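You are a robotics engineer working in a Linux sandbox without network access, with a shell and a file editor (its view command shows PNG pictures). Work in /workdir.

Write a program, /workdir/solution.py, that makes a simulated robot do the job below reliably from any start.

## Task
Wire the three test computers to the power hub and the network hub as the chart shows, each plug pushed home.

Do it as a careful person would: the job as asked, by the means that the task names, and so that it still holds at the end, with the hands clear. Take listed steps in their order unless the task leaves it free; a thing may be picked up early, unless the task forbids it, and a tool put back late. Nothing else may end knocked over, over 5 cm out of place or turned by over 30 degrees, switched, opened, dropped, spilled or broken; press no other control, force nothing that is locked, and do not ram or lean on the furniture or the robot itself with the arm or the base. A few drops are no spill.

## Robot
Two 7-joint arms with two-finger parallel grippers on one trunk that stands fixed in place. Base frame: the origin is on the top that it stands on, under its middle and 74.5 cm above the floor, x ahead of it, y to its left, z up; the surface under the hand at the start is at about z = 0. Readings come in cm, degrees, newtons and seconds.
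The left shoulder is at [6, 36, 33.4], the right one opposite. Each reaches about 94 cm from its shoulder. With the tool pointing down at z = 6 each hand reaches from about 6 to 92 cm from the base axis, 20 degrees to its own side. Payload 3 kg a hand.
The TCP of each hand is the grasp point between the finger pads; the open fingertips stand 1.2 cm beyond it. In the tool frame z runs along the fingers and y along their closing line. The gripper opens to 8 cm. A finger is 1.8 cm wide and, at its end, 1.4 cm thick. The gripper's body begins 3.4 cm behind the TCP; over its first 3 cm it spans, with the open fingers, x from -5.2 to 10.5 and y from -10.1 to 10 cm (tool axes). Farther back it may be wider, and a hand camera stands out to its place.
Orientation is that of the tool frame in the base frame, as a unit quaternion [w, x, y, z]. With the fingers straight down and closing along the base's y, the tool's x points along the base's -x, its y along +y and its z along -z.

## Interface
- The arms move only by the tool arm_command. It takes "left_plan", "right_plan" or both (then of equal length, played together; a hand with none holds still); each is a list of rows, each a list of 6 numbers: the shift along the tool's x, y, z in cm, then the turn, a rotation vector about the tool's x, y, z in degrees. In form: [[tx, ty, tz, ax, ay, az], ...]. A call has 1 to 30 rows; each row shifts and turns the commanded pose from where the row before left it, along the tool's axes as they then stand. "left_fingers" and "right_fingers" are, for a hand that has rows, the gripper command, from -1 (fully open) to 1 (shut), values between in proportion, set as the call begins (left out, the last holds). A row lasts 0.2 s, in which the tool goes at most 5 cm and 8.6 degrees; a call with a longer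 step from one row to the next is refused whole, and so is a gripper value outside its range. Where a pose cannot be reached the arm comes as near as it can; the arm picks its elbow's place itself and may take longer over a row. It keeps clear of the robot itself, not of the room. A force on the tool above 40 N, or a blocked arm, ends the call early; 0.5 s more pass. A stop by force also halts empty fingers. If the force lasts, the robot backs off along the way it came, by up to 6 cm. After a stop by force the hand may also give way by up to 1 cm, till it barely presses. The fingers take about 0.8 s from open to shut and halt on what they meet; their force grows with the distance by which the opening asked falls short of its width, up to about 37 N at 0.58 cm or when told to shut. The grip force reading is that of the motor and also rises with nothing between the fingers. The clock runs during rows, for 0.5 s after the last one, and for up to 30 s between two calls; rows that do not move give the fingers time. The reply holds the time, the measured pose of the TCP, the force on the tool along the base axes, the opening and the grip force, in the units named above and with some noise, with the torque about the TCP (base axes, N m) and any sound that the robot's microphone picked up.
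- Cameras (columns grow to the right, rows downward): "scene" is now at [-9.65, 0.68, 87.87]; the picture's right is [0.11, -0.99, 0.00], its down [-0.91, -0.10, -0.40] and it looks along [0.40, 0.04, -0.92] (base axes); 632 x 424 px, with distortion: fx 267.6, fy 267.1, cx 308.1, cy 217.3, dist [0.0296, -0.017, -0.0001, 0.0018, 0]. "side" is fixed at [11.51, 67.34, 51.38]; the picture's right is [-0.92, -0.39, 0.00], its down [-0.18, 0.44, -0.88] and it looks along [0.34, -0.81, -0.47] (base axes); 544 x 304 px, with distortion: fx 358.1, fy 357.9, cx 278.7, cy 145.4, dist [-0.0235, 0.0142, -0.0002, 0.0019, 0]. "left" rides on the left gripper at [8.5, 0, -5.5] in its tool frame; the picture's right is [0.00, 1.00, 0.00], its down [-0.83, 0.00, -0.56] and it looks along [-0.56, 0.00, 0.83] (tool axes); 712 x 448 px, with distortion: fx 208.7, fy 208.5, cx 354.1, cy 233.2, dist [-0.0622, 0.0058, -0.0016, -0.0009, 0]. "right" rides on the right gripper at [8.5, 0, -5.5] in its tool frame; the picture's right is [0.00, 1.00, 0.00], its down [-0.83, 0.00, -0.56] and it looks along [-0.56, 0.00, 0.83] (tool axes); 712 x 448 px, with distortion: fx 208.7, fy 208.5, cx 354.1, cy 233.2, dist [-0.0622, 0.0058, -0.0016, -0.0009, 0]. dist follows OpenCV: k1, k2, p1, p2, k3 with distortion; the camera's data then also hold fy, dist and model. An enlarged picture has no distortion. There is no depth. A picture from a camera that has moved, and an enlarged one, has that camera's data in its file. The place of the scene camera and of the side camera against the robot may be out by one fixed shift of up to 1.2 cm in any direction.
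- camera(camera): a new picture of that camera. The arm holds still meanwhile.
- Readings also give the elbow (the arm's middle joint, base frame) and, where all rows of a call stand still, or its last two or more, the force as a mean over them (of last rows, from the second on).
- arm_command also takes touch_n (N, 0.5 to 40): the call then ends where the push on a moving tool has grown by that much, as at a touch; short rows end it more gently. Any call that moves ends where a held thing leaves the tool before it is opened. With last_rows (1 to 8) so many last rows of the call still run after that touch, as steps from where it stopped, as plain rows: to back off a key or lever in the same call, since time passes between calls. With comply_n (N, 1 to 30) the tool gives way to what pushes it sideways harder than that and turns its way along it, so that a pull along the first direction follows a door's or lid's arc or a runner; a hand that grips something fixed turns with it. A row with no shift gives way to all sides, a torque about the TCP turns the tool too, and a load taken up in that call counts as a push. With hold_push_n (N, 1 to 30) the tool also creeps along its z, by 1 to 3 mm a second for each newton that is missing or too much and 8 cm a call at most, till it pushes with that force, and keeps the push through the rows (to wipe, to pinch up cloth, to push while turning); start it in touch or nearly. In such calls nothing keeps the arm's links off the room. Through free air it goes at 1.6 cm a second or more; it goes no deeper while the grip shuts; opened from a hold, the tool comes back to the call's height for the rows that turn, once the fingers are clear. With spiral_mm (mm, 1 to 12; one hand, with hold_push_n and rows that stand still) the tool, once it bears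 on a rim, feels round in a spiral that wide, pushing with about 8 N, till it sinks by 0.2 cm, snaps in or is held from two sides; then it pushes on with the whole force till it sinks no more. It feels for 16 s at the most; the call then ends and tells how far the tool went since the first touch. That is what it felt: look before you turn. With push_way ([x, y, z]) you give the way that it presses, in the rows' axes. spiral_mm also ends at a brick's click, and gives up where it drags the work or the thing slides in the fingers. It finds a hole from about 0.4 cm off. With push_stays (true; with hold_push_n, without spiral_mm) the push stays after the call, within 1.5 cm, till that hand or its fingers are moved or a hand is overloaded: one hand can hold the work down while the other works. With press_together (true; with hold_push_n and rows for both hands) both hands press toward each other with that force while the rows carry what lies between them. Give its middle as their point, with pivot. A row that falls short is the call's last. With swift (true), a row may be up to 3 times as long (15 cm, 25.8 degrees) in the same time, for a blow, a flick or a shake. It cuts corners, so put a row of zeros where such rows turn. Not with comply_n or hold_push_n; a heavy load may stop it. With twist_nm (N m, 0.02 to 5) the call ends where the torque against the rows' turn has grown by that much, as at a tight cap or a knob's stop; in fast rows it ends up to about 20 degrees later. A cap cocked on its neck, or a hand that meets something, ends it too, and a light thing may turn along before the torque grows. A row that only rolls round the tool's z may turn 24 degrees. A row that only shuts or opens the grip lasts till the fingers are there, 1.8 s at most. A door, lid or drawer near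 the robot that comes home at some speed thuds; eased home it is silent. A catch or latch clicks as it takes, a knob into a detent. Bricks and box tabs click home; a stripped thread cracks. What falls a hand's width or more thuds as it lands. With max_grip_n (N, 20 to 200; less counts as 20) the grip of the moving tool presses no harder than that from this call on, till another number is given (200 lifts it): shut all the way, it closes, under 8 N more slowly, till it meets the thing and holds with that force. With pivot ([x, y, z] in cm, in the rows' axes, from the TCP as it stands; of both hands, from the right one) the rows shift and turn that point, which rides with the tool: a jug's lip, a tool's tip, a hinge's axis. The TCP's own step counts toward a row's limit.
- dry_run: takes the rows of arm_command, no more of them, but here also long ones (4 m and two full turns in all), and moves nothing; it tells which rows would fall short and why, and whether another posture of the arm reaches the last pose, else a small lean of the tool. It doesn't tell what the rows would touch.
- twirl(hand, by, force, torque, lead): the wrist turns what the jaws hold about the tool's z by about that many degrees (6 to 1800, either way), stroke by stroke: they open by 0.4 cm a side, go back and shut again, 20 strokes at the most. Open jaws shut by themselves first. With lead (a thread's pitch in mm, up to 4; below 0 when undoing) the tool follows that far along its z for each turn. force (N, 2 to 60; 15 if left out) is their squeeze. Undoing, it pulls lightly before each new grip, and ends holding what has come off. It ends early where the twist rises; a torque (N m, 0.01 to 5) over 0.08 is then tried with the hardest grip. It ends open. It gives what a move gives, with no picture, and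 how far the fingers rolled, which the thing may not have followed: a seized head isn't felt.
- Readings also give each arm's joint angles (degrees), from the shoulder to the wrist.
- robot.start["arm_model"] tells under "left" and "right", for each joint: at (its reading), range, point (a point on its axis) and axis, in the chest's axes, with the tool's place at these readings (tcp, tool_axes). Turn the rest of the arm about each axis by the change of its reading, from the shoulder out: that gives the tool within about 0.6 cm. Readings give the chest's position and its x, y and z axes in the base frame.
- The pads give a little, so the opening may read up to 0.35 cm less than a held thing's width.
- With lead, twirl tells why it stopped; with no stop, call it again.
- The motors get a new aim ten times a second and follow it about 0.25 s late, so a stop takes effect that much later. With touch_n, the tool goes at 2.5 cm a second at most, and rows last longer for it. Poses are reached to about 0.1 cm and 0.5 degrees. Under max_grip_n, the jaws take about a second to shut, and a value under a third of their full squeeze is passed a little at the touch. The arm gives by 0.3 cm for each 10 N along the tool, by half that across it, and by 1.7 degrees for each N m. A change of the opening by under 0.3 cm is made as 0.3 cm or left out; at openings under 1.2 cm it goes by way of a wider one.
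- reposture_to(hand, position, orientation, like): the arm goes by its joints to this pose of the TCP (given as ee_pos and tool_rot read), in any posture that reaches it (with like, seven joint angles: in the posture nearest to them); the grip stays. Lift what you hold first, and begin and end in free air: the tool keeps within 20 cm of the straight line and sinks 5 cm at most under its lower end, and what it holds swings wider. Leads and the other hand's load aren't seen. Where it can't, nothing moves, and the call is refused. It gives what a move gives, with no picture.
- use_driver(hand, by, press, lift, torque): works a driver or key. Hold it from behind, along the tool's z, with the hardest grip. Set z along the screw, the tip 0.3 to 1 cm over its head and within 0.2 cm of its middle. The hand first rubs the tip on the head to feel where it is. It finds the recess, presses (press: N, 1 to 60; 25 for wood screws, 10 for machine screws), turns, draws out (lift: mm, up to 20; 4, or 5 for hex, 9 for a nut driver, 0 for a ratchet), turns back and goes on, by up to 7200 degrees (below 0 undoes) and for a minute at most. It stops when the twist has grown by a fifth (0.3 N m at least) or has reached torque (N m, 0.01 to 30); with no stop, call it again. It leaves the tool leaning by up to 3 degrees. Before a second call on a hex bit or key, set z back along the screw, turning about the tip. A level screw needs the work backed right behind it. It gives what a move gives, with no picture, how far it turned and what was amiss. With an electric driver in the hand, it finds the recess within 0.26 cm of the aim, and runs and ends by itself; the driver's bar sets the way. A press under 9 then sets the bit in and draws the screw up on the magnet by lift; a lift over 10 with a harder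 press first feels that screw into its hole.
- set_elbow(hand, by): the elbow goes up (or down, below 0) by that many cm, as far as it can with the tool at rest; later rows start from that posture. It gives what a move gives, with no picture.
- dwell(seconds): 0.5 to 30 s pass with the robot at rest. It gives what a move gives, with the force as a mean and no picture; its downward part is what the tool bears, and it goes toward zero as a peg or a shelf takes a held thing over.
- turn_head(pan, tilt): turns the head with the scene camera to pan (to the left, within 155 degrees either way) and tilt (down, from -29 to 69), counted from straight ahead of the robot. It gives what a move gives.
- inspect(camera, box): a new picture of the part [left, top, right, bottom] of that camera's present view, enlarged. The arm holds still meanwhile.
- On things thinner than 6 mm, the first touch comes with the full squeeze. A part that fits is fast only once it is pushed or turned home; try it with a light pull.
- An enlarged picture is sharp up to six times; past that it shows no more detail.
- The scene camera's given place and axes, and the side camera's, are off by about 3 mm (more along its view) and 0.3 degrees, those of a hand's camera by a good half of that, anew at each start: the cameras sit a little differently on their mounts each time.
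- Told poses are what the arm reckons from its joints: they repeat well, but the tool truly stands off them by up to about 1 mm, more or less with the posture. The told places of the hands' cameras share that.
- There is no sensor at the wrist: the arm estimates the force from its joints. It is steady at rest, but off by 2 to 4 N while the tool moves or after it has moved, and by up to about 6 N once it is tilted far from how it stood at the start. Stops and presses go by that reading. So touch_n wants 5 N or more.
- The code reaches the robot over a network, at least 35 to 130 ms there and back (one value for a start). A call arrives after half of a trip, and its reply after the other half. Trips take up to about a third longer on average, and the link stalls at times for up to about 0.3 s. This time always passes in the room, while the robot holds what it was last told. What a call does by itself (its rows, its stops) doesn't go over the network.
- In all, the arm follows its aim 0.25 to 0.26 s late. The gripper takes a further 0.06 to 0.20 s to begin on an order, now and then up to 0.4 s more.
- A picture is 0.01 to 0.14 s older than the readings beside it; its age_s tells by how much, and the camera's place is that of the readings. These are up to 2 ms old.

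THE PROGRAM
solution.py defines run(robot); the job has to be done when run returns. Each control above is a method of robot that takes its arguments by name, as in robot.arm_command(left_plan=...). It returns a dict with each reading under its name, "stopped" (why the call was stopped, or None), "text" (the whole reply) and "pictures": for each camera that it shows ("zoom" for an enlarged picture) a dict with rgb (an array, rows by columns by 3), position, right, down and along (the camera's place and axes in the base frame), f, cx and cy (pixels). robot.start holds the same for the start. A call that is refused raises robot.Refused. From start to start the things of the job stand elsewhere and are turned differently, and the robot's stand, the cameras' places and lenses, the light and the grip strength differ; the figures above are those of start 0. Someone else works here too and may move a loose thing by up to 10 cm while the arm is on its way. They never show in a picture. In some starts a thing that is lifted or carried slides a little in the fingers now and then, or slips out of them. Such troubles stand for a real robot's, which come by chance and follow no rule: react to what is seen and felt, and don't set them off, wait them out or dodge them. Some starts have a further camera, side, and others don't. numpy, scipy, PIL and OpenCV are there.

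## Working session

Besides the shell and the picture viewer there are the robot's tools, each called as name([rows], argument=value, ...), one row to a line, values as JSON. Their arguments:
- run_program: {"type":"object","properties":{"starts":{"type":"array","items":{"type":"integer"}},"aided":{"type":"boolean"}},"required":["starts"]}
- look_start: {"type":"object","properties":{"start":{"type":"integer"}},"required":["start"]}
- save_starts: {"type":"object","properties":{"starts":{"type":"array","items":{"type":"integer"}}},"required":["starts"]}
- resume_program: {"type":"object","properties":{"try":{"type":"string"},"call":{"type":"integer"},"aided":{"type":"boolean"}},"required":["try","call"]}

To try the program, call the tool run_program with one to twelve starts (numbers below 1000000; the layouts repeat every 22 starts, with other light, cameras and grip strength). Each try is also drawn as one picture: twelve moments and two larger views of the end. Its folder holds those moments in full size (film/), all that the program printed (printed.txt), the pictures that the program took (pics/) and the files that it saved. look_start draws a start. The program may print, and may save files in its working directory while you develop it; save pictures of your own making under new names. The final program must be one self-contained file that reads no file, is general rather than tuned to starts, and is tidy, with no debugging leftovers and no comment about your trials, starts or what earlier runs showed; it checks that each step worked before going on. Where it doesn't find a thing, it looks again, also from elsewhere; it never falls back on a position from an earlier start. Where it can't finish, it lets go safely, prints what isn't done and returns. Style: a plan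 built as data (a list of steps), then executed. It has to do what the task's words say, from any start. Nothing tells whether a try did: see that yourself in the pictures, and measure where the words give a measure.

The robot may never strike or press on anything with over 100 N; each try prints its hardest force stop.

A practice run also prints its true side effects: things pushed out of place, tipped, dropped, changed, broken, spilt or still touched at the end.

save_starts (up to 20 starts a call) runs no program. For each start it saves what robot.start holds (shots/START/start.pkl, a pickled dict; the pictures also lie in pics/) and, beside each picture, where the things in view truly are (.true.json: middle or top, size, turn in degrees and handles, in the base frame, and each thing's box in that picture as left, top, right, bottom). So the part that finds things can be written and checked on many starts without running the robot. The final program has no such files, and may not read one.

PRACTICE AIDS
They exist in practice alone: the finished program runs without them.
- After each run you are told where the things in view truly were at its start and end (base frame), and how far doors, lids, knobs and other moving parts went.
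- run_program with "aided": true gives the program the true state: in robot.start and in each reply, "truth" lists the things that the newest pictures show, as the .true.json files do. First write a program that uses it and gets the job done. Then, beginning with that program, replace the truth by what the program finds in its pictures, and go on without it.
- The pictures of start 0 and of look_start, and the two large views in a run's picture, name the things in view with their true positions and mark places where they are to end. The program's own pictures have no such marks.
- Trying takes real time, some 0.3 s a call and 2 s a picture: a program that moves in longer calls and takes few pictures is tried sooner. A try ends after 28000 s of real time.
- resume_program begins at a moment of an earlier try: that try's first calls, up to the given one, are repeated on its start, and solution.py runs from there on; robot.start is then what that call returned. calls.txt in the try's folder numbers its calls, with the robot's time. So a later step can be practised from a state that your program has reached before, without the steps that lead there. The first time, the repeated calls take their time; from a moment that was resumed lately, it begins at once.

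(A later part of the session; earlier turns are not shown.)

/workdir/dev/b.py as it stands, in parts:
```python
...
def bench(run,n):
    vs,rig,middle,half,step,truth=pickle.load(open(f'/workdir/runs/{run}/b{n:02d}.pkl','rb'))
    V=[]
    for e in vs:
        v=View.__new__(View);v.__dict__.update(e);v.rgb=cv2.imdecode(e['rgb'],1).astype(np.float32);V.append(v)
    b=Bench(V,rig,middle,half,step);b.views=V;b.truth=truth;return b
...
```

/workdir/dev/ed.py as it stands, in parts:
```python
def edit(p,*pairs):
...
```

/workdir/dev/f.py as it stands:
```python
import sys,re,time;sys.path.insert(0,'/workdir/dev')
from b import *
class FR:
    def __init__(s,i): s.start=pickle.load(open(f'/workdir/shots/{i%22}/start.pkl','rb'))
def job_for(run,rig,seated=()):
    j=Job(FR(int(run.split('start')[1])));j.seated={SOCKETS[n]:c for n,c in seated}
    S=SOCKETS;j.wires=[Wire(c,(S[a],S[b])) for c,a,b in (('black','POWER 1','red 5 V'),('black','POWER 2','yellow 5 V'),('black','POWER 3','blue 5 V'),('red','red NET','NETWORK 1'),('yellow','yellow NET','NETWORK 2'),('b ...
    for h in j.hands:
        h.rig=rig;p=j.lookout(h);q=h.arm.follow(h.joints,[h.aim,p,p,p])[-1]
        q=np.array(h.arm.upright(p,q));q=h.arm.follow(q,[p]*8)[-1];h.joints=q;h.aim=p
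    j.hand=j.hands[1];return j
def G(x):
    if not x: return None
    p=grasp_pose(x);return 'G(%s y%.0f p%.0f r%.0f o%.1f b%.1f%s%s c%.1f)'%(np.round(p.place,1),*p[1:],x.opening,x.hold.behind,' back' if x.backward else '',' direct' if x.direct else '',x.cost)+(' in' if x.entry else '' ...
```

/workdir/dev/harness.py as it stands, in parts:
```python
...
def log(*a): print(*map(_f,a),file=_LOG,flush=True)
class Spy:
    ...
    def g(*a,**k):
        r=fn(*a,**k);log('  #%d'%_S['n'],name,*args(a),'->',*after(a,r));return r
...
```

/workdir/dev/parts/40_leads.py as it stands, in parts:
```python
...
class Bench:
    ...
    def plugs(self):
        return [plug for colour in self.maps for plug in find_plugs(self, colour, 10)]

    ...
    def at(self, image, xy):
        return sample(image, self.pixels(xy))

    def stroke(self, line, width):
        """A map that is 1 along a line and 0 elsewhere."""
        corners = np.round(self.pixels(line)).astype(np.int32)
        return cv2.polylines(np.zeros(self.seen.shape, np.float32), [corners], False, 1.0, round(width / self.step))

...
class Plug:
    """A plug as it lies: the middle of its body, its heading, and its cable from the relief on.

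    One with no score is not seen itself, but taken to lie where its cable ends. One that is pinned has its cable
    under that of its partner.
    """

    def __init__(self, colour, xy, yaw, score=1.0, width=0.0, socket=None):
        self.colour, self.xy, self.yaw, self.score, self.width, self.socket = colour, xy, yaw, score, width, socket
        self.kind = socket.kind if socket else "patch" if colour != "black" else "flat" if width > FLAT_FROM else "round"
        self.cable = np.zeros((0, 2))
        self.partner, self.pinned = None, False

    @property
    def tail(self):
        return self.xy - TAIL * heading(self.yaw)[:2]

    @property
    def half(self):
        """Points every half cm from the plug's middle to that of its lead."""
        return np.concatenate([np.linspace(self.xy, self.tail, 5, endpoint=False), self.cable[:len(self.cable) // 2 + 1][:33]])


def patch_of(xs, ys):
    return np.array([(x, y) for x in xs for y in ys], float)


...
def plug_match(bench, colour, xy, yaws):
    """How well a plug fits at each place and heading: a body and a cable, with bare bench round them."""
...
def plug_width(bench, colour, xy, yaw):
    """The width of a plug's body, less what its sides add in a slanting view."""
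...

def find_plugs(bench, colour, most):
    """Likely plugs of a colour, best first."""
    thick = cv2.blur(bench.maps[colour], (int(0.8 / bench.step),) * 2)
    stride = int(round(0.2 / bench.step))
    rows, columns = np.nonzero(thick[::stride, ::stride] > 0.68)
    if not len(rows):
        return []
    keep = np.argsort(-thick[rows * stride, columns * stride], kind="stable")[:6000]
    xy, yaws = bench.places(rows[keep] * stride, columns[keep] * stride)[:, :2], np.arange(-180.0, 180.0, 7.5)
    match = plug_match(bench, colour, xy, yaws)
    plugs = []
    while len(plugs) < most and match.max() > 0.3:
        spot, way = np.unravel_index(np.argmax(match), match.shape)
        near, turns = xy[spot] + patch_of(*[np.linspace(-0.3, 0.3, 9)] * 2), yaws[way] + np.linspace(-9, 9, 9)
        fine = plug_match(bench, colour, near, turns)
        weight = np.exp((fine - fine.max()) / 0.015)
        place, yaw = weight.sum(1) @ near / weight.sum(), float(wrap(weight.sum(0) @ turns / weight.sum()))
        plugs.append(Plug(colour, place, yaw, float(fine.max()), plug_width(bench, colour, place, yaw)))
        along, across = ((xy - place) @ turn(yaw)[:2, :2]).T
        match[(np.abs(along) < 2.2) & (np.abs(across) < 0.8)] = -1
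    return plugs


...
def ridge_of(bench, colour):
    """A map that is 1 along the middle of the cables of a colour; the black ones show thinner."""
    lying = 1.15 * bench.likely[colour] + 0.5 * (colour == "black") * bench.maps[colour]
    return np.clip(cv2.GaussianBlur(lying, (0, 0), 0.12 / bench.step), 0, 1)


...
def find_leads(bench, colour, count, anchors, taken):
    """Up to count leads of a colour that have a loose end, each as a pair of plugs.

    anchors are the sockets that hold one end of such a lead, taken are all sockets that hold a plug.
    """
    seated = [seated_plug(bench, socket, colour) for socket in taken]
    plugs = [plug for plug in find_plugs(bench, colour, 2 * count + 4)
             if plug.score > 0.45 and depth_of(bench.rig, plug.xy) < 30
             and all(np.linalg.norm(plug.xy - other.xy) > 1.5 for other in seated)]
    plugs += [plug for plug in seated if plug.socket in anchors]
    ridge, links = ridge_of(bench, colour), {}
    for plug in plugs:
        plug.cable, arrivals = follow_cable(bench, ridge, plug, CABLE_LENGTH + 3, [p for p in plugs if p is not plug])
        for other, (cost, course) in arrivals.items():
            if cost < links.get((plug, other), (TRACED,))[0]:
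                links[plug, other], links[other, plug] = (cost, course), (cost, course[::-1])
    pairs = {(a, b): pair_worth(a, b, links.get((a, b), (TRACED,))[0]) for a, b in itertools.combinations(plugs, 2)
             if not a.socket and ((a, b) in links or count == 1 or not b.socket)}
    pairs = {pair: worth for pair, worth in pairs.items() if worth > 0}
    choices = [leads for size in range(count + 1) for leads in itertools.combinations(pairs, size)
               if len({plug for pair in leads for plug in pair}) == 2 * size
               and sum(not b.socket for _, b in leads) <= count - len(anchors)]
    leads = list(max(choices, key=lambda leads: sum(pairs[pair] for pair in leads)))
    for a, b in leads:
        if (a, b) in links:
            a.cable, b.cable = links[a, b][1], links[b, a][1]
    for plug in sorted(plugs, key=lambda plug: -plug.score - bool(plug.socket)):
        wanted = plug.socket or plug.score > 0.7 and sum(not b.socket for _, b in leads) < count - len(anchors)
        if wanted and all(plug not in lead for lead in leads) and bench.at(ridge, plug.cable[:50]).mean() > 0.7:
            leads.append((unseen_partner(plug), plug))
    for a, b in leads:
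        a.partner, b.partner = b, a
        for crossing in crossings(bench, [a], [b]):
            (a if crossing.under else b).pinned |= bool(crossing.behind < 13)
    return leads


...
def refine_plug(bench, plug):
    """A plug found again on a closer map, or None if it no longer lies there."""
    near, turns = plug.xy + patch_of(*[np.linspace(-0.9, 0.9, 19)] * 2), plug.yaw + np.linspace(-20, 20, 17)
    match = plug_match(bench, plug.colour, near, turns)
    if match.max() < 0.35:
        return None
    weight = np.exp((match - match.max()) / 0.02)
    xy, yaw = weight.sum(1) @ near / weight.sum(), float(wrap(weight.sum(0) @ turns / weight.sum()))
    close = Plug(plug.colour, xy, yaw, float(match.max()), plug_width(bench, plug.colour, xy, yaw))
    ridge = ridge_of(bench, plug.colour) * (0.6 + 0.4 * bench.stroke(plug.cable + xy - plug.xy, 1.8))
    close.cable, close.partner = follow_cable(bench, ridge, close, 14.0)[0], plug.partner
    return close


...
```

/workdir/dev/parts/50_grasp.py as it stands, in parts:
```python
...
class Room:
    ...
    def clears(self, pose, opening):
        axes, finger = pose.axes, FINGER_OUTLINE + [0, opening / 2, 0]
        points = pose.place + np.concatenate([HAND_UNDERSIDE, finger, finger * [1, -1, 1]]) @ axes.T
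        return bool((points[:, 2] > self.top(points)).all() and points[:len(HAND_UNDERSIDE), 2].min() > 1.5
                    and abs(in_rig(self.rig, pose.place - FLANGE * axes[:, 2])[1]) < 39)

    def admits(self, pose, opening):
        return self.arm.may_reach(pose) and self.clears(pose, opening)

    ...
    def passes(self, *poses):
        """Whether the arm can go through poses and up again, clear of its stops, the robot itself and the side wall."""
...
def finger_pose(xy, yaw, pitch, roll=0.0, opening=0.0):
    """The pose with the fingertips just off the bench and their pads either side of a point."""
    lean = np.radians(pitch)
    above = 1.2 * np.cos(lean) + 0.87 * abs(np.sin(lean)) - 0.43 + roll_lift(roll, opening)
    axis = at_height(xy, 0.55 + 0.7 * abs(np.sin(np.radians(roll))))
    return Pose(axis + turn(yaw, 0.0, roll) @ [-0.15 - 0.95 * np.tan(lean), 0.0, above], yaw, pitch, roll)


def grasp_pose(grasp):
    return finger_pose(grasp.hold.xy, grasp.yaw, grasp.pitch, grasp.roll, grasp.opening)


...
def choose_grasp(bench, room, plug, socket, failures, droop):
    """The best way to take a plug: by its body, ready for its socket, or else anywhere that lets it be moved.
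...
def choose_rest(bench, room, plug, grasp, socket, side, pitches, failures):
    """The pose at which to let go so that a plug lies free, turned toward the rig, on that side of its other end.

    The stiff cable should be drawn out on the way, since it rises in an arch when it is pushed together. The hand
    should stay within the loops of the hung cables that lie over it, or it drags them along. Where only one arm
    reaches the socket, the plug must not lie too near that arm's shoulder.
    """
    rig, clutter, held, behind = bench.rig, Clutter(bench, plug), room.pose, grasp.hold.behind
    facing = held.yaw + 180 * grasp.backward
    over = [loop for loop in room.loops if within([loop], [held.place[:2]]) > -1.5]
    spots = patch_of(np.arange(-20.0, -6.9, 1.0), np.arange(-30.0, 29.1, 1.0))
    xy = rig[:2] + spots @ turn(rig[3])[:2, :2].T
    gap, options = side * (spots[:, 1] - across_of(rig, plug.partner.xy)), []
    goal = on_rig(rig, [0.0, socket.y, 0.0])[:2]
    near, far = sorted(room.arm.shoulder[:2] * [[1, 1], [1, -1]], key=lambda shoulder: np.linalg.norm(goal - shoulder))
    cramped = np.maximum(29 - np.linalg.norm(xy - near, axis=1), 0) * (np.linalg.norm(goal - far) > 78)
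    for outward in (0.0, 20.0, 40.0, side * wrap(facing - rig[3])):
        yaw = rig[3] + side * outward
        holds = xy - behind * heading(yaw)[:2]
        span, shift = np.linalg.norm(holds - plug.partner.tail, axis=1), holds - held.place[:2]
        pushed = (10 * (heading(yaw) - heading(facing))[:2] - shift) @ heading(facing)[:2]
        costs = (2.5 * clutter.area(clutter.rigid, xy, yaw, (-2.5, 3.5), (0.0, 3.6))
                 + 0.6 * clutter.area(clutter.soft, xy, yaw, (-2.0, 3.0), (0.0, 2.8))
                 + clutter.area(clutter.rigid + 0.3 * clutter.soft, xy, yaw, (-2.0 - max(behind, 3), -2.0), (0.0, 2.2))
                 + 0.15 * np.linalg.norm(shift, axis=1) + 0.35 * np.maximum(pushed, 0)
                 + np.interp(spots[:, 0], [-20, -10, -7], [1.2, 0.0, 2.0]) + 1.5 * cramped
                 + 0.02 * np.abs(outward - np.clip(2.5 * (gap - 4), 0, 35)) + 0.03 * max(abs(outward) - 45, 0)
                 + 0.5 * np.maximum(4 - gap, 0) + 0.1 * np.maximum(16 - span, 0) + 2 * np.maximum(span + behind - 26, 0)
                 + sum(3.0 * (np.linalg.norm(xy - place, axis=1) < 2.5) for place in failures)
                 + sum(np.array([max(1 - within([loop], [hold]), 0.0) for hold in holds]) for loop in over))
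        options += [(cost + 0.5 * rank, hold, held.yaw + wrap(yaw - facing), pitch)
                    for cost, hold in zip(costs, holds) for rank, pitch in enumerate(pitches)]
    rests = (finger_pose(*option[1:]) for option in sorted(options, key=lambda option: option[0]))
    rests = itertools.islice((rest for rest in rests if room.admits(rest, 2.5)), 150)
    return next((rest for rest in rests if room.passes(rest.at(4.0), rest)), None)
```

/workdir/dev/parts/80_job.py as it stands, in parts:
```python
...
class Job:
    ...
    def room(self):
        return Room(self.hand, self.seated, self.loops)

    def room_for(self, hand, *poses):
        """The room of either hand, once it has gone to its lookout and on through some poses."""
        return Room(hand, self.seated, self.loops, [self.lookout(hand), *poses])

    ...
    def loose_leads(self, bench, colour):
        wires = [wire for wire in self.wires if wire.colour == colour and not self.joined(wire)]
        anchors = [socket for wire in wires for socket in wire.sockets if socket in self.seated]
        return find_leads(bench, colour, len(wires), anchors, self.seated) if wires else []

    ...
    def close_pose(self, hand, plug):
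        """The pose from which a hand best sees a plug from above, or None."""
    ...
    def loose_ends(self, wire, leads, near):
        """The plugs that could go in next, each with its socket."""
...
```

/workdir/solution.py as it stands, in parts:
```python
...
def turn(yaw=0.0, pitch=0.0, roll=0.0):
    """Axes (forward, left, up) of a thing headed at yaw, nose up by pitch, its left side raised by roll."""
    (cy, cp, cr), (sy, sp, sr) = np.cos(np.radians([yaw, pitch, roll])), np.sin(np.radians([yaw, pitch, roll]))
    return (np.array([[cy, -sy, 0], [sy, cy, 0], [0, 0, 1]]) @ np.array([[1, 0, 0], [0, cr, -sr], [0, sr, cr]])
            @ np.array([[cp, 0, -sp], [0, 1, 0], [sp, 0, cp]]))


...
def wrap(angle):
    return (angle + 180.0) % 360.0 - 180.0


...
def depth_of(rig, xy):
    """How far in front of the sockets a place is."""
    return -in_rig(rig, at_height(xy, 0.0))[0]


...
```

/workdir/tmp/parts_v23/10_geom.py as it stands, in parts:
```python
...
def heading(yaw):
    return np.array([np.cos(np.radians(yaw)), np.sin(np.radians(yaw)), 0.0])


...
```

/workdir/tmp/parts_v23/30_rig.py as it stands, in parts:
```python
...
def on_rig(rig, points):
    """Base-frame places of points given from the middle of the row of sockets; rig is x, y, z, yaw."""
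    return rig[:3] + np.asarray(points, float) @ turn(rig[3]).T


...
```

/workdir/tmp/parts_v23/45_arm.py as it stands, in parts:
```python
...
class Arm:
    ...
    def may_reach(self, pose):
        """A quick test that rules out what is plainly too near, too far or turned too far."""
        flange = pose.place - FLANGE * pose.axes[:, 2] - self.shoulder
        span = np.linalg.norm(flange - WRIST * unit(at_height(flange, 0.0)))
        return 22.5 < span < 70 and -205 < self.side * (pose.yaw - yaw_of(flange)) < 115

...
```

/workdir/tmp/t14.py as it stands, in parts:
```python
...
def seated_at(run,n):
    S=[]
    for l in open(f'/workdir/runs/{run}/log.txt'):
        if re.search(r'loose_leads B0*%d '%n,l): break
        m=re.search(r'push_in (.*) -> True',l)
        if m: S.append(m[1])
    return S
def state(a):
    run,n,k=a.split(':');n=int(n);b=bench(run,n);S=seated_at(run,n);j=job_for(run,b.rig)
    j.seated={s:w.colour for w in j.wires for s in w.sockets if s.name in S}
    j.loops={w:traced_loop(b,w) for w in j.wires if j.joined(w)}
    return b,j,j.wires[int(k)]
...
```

View /workdir/tmp/a.png

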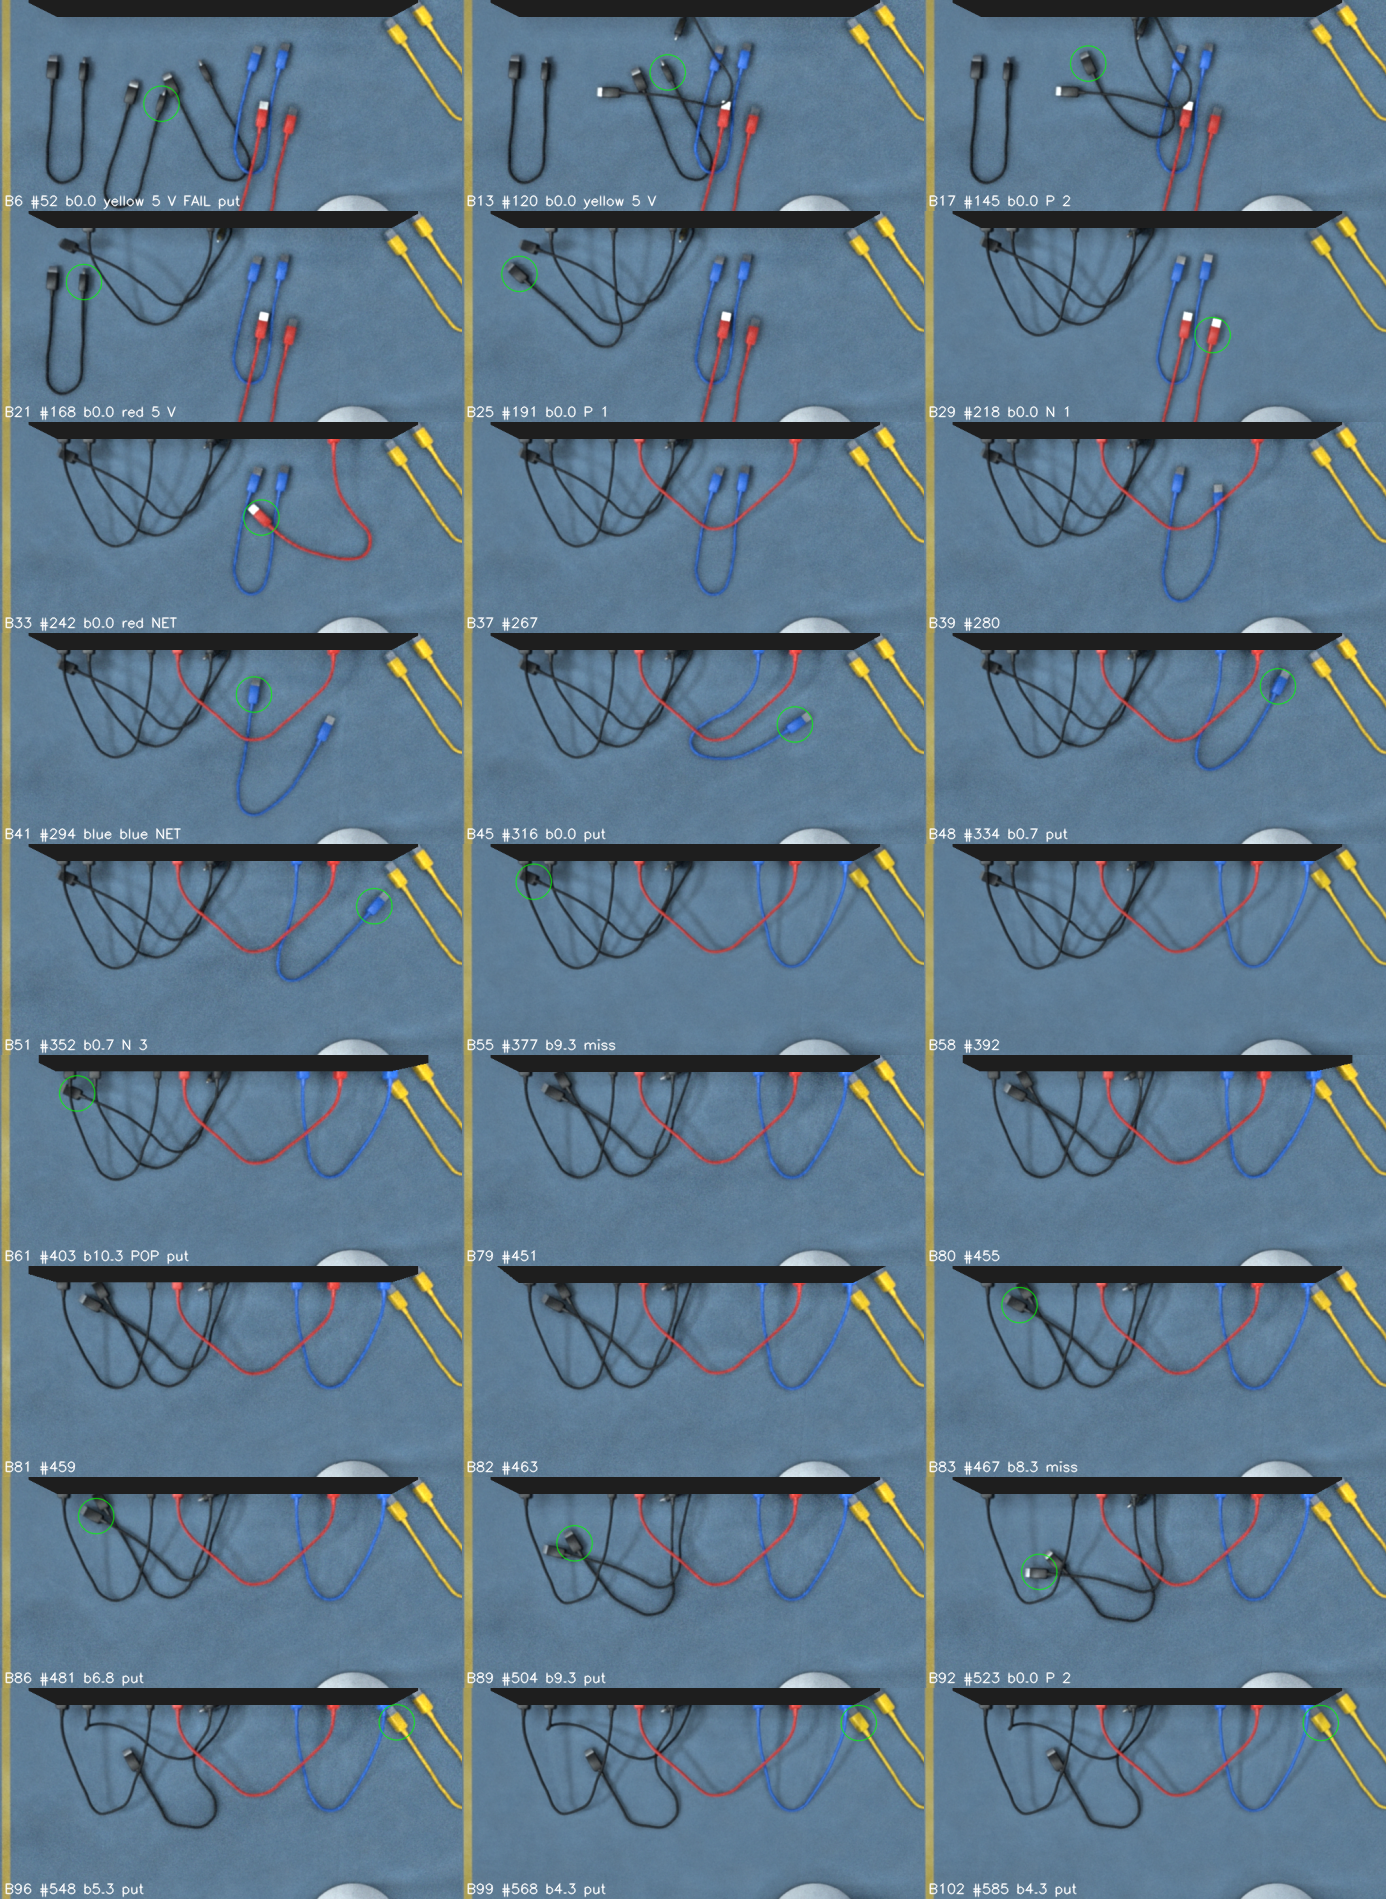

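```bash
cd /workdir; grep -h "loose_leads B06\|loose_leads B10[2-9]\|choose_grasp B10[2-9]" runs/041_start194/log.txt | cut -c1-520; cat > tmp/t15.py <<'E'
import sys;sys.path.insert(0,'/workdir/tmp')
from t14 import *
b,j,w=state('041_start194:96:4');ends=j.loose_ends(w,j.loose_leads(b,w.colour),None);e=ends[0];h=j.hands[0]
p=j.close_pose(h,e.plug);g=choose_grasp(b,j.room_for(h,p),e.plug,e.socket,[],0);print(G(g))
gp=grasp_pose(g);room=j.room_for(h,p,gp.at(8.4),gp);print(np.round(room.joints))
for pitch in (g.pitch,-30):
  for yaw in (0,20,40):
    print('pitch',pitch,'yaw',yaw)
    for d in (5,6,7,8,9,10):
        s=''
        for y in range(-10,-32,-1):
            hold=on_rig(b.rig,[-d,y,0])[:2]-g.hold.behind*heading(yaw)[:2];r=finger_pose(hold,yaw,pitch)
            s+='.' if not room.arm.may_reach(r) else 'c' if not room.clears(r,2.5) else 'p' if not room.passes(r.at(4.),r) else '#'
        print('   ',d,s)
E
python tmp/t15.py
```

```text
  #52 loose_leads B06 black -> ((<black flat [27.9 -3.2] y-15 s0.91 w1.42> <black round [26.8 -7.7] y160 s0.59 w0.98>) (<black round [31.4  3.8] y-2 s0.92 w0.98> <black flat [31.7  8.3] y-2 s0.89 w1.33>) (<black round [ 31.3 -14.2] y26 s0.93 w1.03> <black flat [29.2 -9.2] y26 s0.85 w1.57>))
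  #585 loose_leads B102 yellow -> ((<yellow patch [ 36.8 -42.4] y37 s0.86 w1.53> <yellow patch [ 39.7 -46.2] y31 s0.68 w1.52>))
  #585 choose_grasp B102 L -> None
  #585 choose_grasp B102 R -> G([ 32.6 -45.3   1.6] y36 p-22 r0 o2.0 b5.3 c5.3) leave
  #587 choose_grasp B103 R -> G([ 33.4 -44.9   1.5] y23 p-10 r0 o2.4 b4.3 c5.1)
  #602 loose_leads B105 yellow -> ((<yellow patch [ 37.3 -43.3] y21 s0.75 w1.51> <yellow patch [ 39.7 -46.3] y32 s0.67 w1.56>))
  #602 choose_grasp B105 L -> None
  #602 choose_grasp B105 R -> G([ 32.6 -45.1   1.6] y23 p-22 r0 o2.0 b5.3 c5.3) leave
  #604 choose_grasp B106 R -> G([ 32.8 -45.2   1.6] y29 p-22 r0 o2.0 b5.3 c5.3) leave
  #620 loose_leads B108 yellow -> ((<yellow patch [ 34.4 -43.8] y27 s0.93 w1.52> <yellow patch [ 39.6 -46.2] y32 s0.68 w1.57>))
  #620 choose_grasp B108 L -> None
  #620 choose_grasp B108 R -> G([ 33.8 -44.2   1.7] y-3 p-10 r5 o3.6 b0.7 direct c3.0)
  #622 choose_grasp B109 R -> G([ 33.9 -44.2   1.7] y-1 p-10 r5 o3.6 b0.7 direct c2.9)
G([ 33.4 -44.9   1.5] y29 p-16 r0 o2.0 b4.3 c5.0) leave
[  9.  16. -24. 164. -20.  13. -23.]
pitch -16 yaw 0
    5 cccccccccccccccccccccc
    6 ccccccccpccccccpppp###
    7 ccccccccpccccccpppppp#
    8 ccccpcccpccccccppppppp
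    9 ppp.............pppppp
    10 ...................ppp
pitch -16 yaw 20
    5 cccccccccccccccc######
    6 ccccccccccccccccpp####
    7 cccccccccpcccccpppppp#
    8 cccccccpppcccccppppppp
    9 ppp..............ppppp
    10 ....................pp
pitch -16 yaw 40
    5 cccccccccccccccc#####c
    6 ccccccccccccccccpp###c
    7 ccccccccccccccpppppp#c
    8 ccccccc.......pppppppc
    9 cc.................ppc
    10 .....................c
pitch -30 yaw 0
    5 cccccccccccccccccccccc
    6 cccccccccccccccccccccc
    7 ccccccccpccccccpcccccc
    8 ccccccccpccccccpcccccc
    9 ccccccccpccccccpcccccc
    10 cpccpcpcppcpcccpcccccc
pitch -30 yaw 20
    5 cccccccccccccccc#ccccc
    6 cccccccccccccccc#ccccc
    7 cccccccccccccccc#ccccc
    8 cccccccccpccccccpccccc
    9 cccccccpcpccpcpcpccccc
    10 ccppcccppppcpcpppccccc
pitch -30 yaw 40
    5 ccccccccccccccccc#cccc
    6 ccccccccccccccccc#cccc
    7 ccccccccccccccccc#cccc
    8 ccccccccccpcccccp#cccc
    9 cccccccccppccccpppcccc
    10 ccccccccppppccppppcccc
```

```bash
cd /workdir; cat > tmp/e.py <<'E'
from ed import edit
edit('parts/40_leads.py',
('''def find_plugs(bench, colour, most):''','''def fit_plug(bench, colour, xy, yaw, reach, swing):
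    """The plug that fits best within so many cm and degrees of a guess."""
    near = xy + patch_of(*[np.linspace(-reach, reach, round(20 * reach) + 1)] * 2)
    turns = yaw + np.linspace(-swing, swing, round(0.8 * swing) + 1)
    match = plug_match(bench, colour, near, turns)
    weight = np.exp((match - match.max()) / 0.018)
    xy, yaw = weight.sum(1) @ near / weight.sum(), float(wrap(weight.sum(0) @ turns / weight.sum()))
    return Plug(colour, xy, yaw, float(match.max()), plug_width(bench, colour, xy, yaw))


def find_plugs(bench, colour, most):'''),
(('''        near, turns = xy[spot] + patch_of(''','''        match[(np.abs(along) < 2.2)'''),'''        plugs.append(fit_plug(bench, colour, xy[spot], yaws[way], 0.3, 10.0))
        along, across = ((xy - plugs[-1].xy) @ turn(plugs[-1].yaw)[:2, :2]).T
'''),
(('''    near, turns = plug.xy + patch_of(*[np.linspace(-0.9, 0.9, 19)]''','''    close.cable, close.partner'''),'''    close = fit_plug(bench, plug.colour, plug.xy, plug.yaw, 0.9, 20.0)
    if close.score < 0.35:
        return None
    ridge = ridge_of(bench, plug.colour) * (0.6 + 0.4 * bench.stroke(plug.cable + close.xy - plug.xy, 1.8))
'''),
('''    anchors are the sockets that hold one end of such a lead, taken are all sockets that hold a plug.
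''','''    anchors are the sockets that hold one end of such a lead, taken are all sockets that hold a plug. A doubtful plug
    may point either way; the cable decides.
'''),
('''    plugs = [plug for plug in find_plugs(bench, colour, 2 * count + 4)
             if plug.score > 0.45 and depth_of(bench.rig, plug.xy) < 30
             and all(np.linalg.norm(plug.xy - other.xy) > 1.5 for other in seated)]
''','''    plugs = [plug for plug in find_plugs(bench, colour, 2 * count + 4)
             if plug.score > 0.45 and depth_of(bench.rig, plug.xy) < 30
             and all(np.linalg.norm(plug.xy - other.xy) > 1.5 for other in seated)]
    twins = [fit_plug(bench, colour, plug.xy, plug.yaw + 180, 0.5, 10.0) for plug in plugs if plug.score < 0.75]
    plugs += [twin for twin in twins if twin.score > 0.4]
'''),
('''               if len({plug for pair in leads for plug in pair}) == 2 * size
               and sum(not b.socket for _, b in leads) <= count - len(anchors)]
''','''               if sum(not b.socket for _, b in leads) <= count - len(anchors)
               and not any(a.overlaps(b) for a, b in itertools.combinations(sum(leads, ()), 2))]
'''),
('''        if wanted and all(plug not in lead for lead in leads) and bench.at(ridge, plug.cable[:50]).mean() > 0.7:
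''','''        if wanted and not any(map(plug.overlaps, sum(leads, ()))) and bench.at(ridge, plug.cable[:50]).mean() > 0.7:
'''),
('''    @property
    def tail(self):''','''    def overlaps(self, other):
        return np.linalg.norm(self.xy - other.xy) < 0.8

    @property
    def tail(self):'''))
edit('parts/50_grasp.py',
('np.arange(-20.0, -6.9, 1.0)','np.arange(-20.0, -4.9, 1.0)'),
('np.interp(spots[:, 0], [-20, -10, -7], [1.2, 0.0, 2.0])','np.interp(spots[:, 0], [-20, -10, -7, -5], [1.2, 0.0, 2.0, 7.0])'),
('if room.admits(rest, 2.5)), 150)','if room.admits(rest, 2.5)), 300)'))
E
cp -r dev/parts tmp/parts_v24; cp solution.py tmp/sol_old.py; cd dev; PYTHONPATH=. python ../tmp/e.py; cd ..; dev/build.sh; head -12 dev/t.py; cat > tmp/t15.py <<'E'
import sys;sys.path.insert(0,'/workdir/tmp')
from t14 import *
b,j,w=state('041_start194:6:1');t=time.process_time()
print([[(np.round(p.xy,1),round(p.yaw),round(p.score,2)) for p in l] for l in j.loose_leads(b,'black')],time.process_time()-t)
b,j,w=state('041_start194:96:4');ends=j.loose_ends(w,j.loose_leads(b,w.colour),None);e=ends[0];h=j.hands[0]
p=j.close_pose(h,e.plug);g=choose_grasp(b,j.room_for(h,p),e.plug,e.socket,[],0);print(G(g))
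gp=grasp_pose(g);room=j.room_for(h,p,gp.at(8.4),gp);t=time.process_time()
print(choose_rest(b,room,e.plug,g,e.socket,1,[g.pitch],[e.plug.xy]),time.process_time()-t)
E
python tmp/t15.py
```

```text
2175 solution.py
import sys,glob,pickle,json
sys.path.insert(0,'/workdir/dev')
from u import load,mont,survey
for _f in sorted(glob.glob('/workdir/dev/parts/*.py')): exec(compile(open(_f).read(),_f,'exec'))
np.set_printoptions(precision=3,suppress=True,linewidth=170)
def bgr(v,g=0.7): return np.ascontiguousarray(((np.clip(v.rgb if hasattr(v,'rgb') else v,0,255)[...,::-1]/255.)**g*255).astype(np.uint8))
def dots(im,uv,col=(0,255,0),r=1):
    for p in np.reshape(uv,(-1,2)): cv2.circle(im,(int(p[0]*16),int(p[1]*16)),r*12,col,-1,cv2.LINE_AA,4)
    return im
def views(i,run='*'):
    d=pickle.load(open(sorted(glob.glob(f'/workdir/runs/{run}_start{i}/views.pkl'))[-1],'rb'));o={}
    for k,e in d.items():
[[(array([27.9, -3.2]), -15, 0.89), (array([26.7, -7.5]), -13, 0.49)], [(array([31.4,  3.8]), -2, 0.91), (array([31.7,  8.3]), -2, 0.88)], [(array([ 31.3, -14.2]), 27, 0.93), (array([29.2, -9.2]), 26, 0.85)]] 1.071544692
G([ 32.6 -45.3   1.6] y35 p-22 r0 o2.0 b5.3 c5.3) leave
Pose(place=array([ 29.424, -44.956,   1.559]), yaw=np.float64(0.0444900746749326), pitch=-22, roll=0.0) 0.850930934
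```

```bash
cd /workdir; nproc; cat > tmp/t18.py <<'E'
import os;os.environ['OMP_NUM_THREADS']='1';os.environ['OPENBLAS_NUM_THREADS']='1'
import sys;sys.path.insert(0,'/workdir/tmp')
from t14 import *
import glob,multiprocessing as mp
cv2.setNumThreads(1)
def one(a):
    run,n,line=a
    b=bench(run,n);S=seated_at(run,n);j=job_for(run,b.rig)
    j.seated={s:w.colour for w in j.wires for s in w.sockets if s.name in S}
    new=[p for l in j.loose_leads(b,'black') for p in l]
    old=[(np.array([float(x),float(y)]),float(w)) for x,y,w in re.findall(r'\[\s*([-\d.]+)\s+([-\d.]+)\s*\] y(\S+)',line)]
    same=len(old)==len(new) and all(any(np.linalg.norm(p.xy-xy)<0.6 and abs(wrap(p.yaw-w))<15 for p in new) for xy,w in old)
    return None if same else '%s %d old %s new %s'%(run,n,[(list(map(float,xy)),w) for xy,w in old],[(np.round(p.xy,1).tolist(),round(p.yaw),round(p.score,2)) for p in new])
A=[]
for d in sorted(glob.glob('/workdir/runs/029_*')+glob.glob('/workdir/runs/030_*')):
    if d.endswith('62'): continue
    for l in open(d+'/log.txt'):
        m=re.search(r'loose_leads B(\d+) black',l)
        if m: A.append((d.split('/')[-1],int(m[1]),l))
print(len(A))
with mp.Pool(int(sys.argv[1])) as P:
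    for r in P.imap(one,A):
        if r: print(r,flush=True)
E
time timeout 500 python tmp/t18.py $(nproc)
```

```text
2
182
030_start49 1 old [([31.1, -2.7], -23.0), ([32.9, 1.5], -24.0), ([34.2, 9.6], -16.0), ([35.6, 13.8], -17.0), ([24.0, 12.4], 17.0), ([22.6, 17.2], 30.0)] new [([31.1, -2.7], -23, 0.94), ([32.9, 1.5], -24, 0.91), ([34.2, 9.6], -16, 0.93), ([35.6, 13.8], -17, 0.88), ([24.0, 12.4], 17, 0.83), ([22.8, 16.4], 7, 0.57)]
030_start53 12 old [([38.3, -7.6], -1.0), ([38.3, -3.0], -1.0), ([30.8, 9.1], -27.0), ([33.7, 12.4], -27.0), ([35.1, -0.6], -36.0), ([45.0, 11.6], 0.0)] new [([38.3, -7.6], -1, 0.92), ([38.3, -3.0], -1, 0.77), ([30.8, 9.1], -27, 0.8), ([33.7, 12.4], -27, 0.66), ([35.8, -0.7], -29, 0.54), ([45.0, 11.6], 0, 1.0)]
real	1m22.124s
user	2m38.417s
sys	0m3.139s
```

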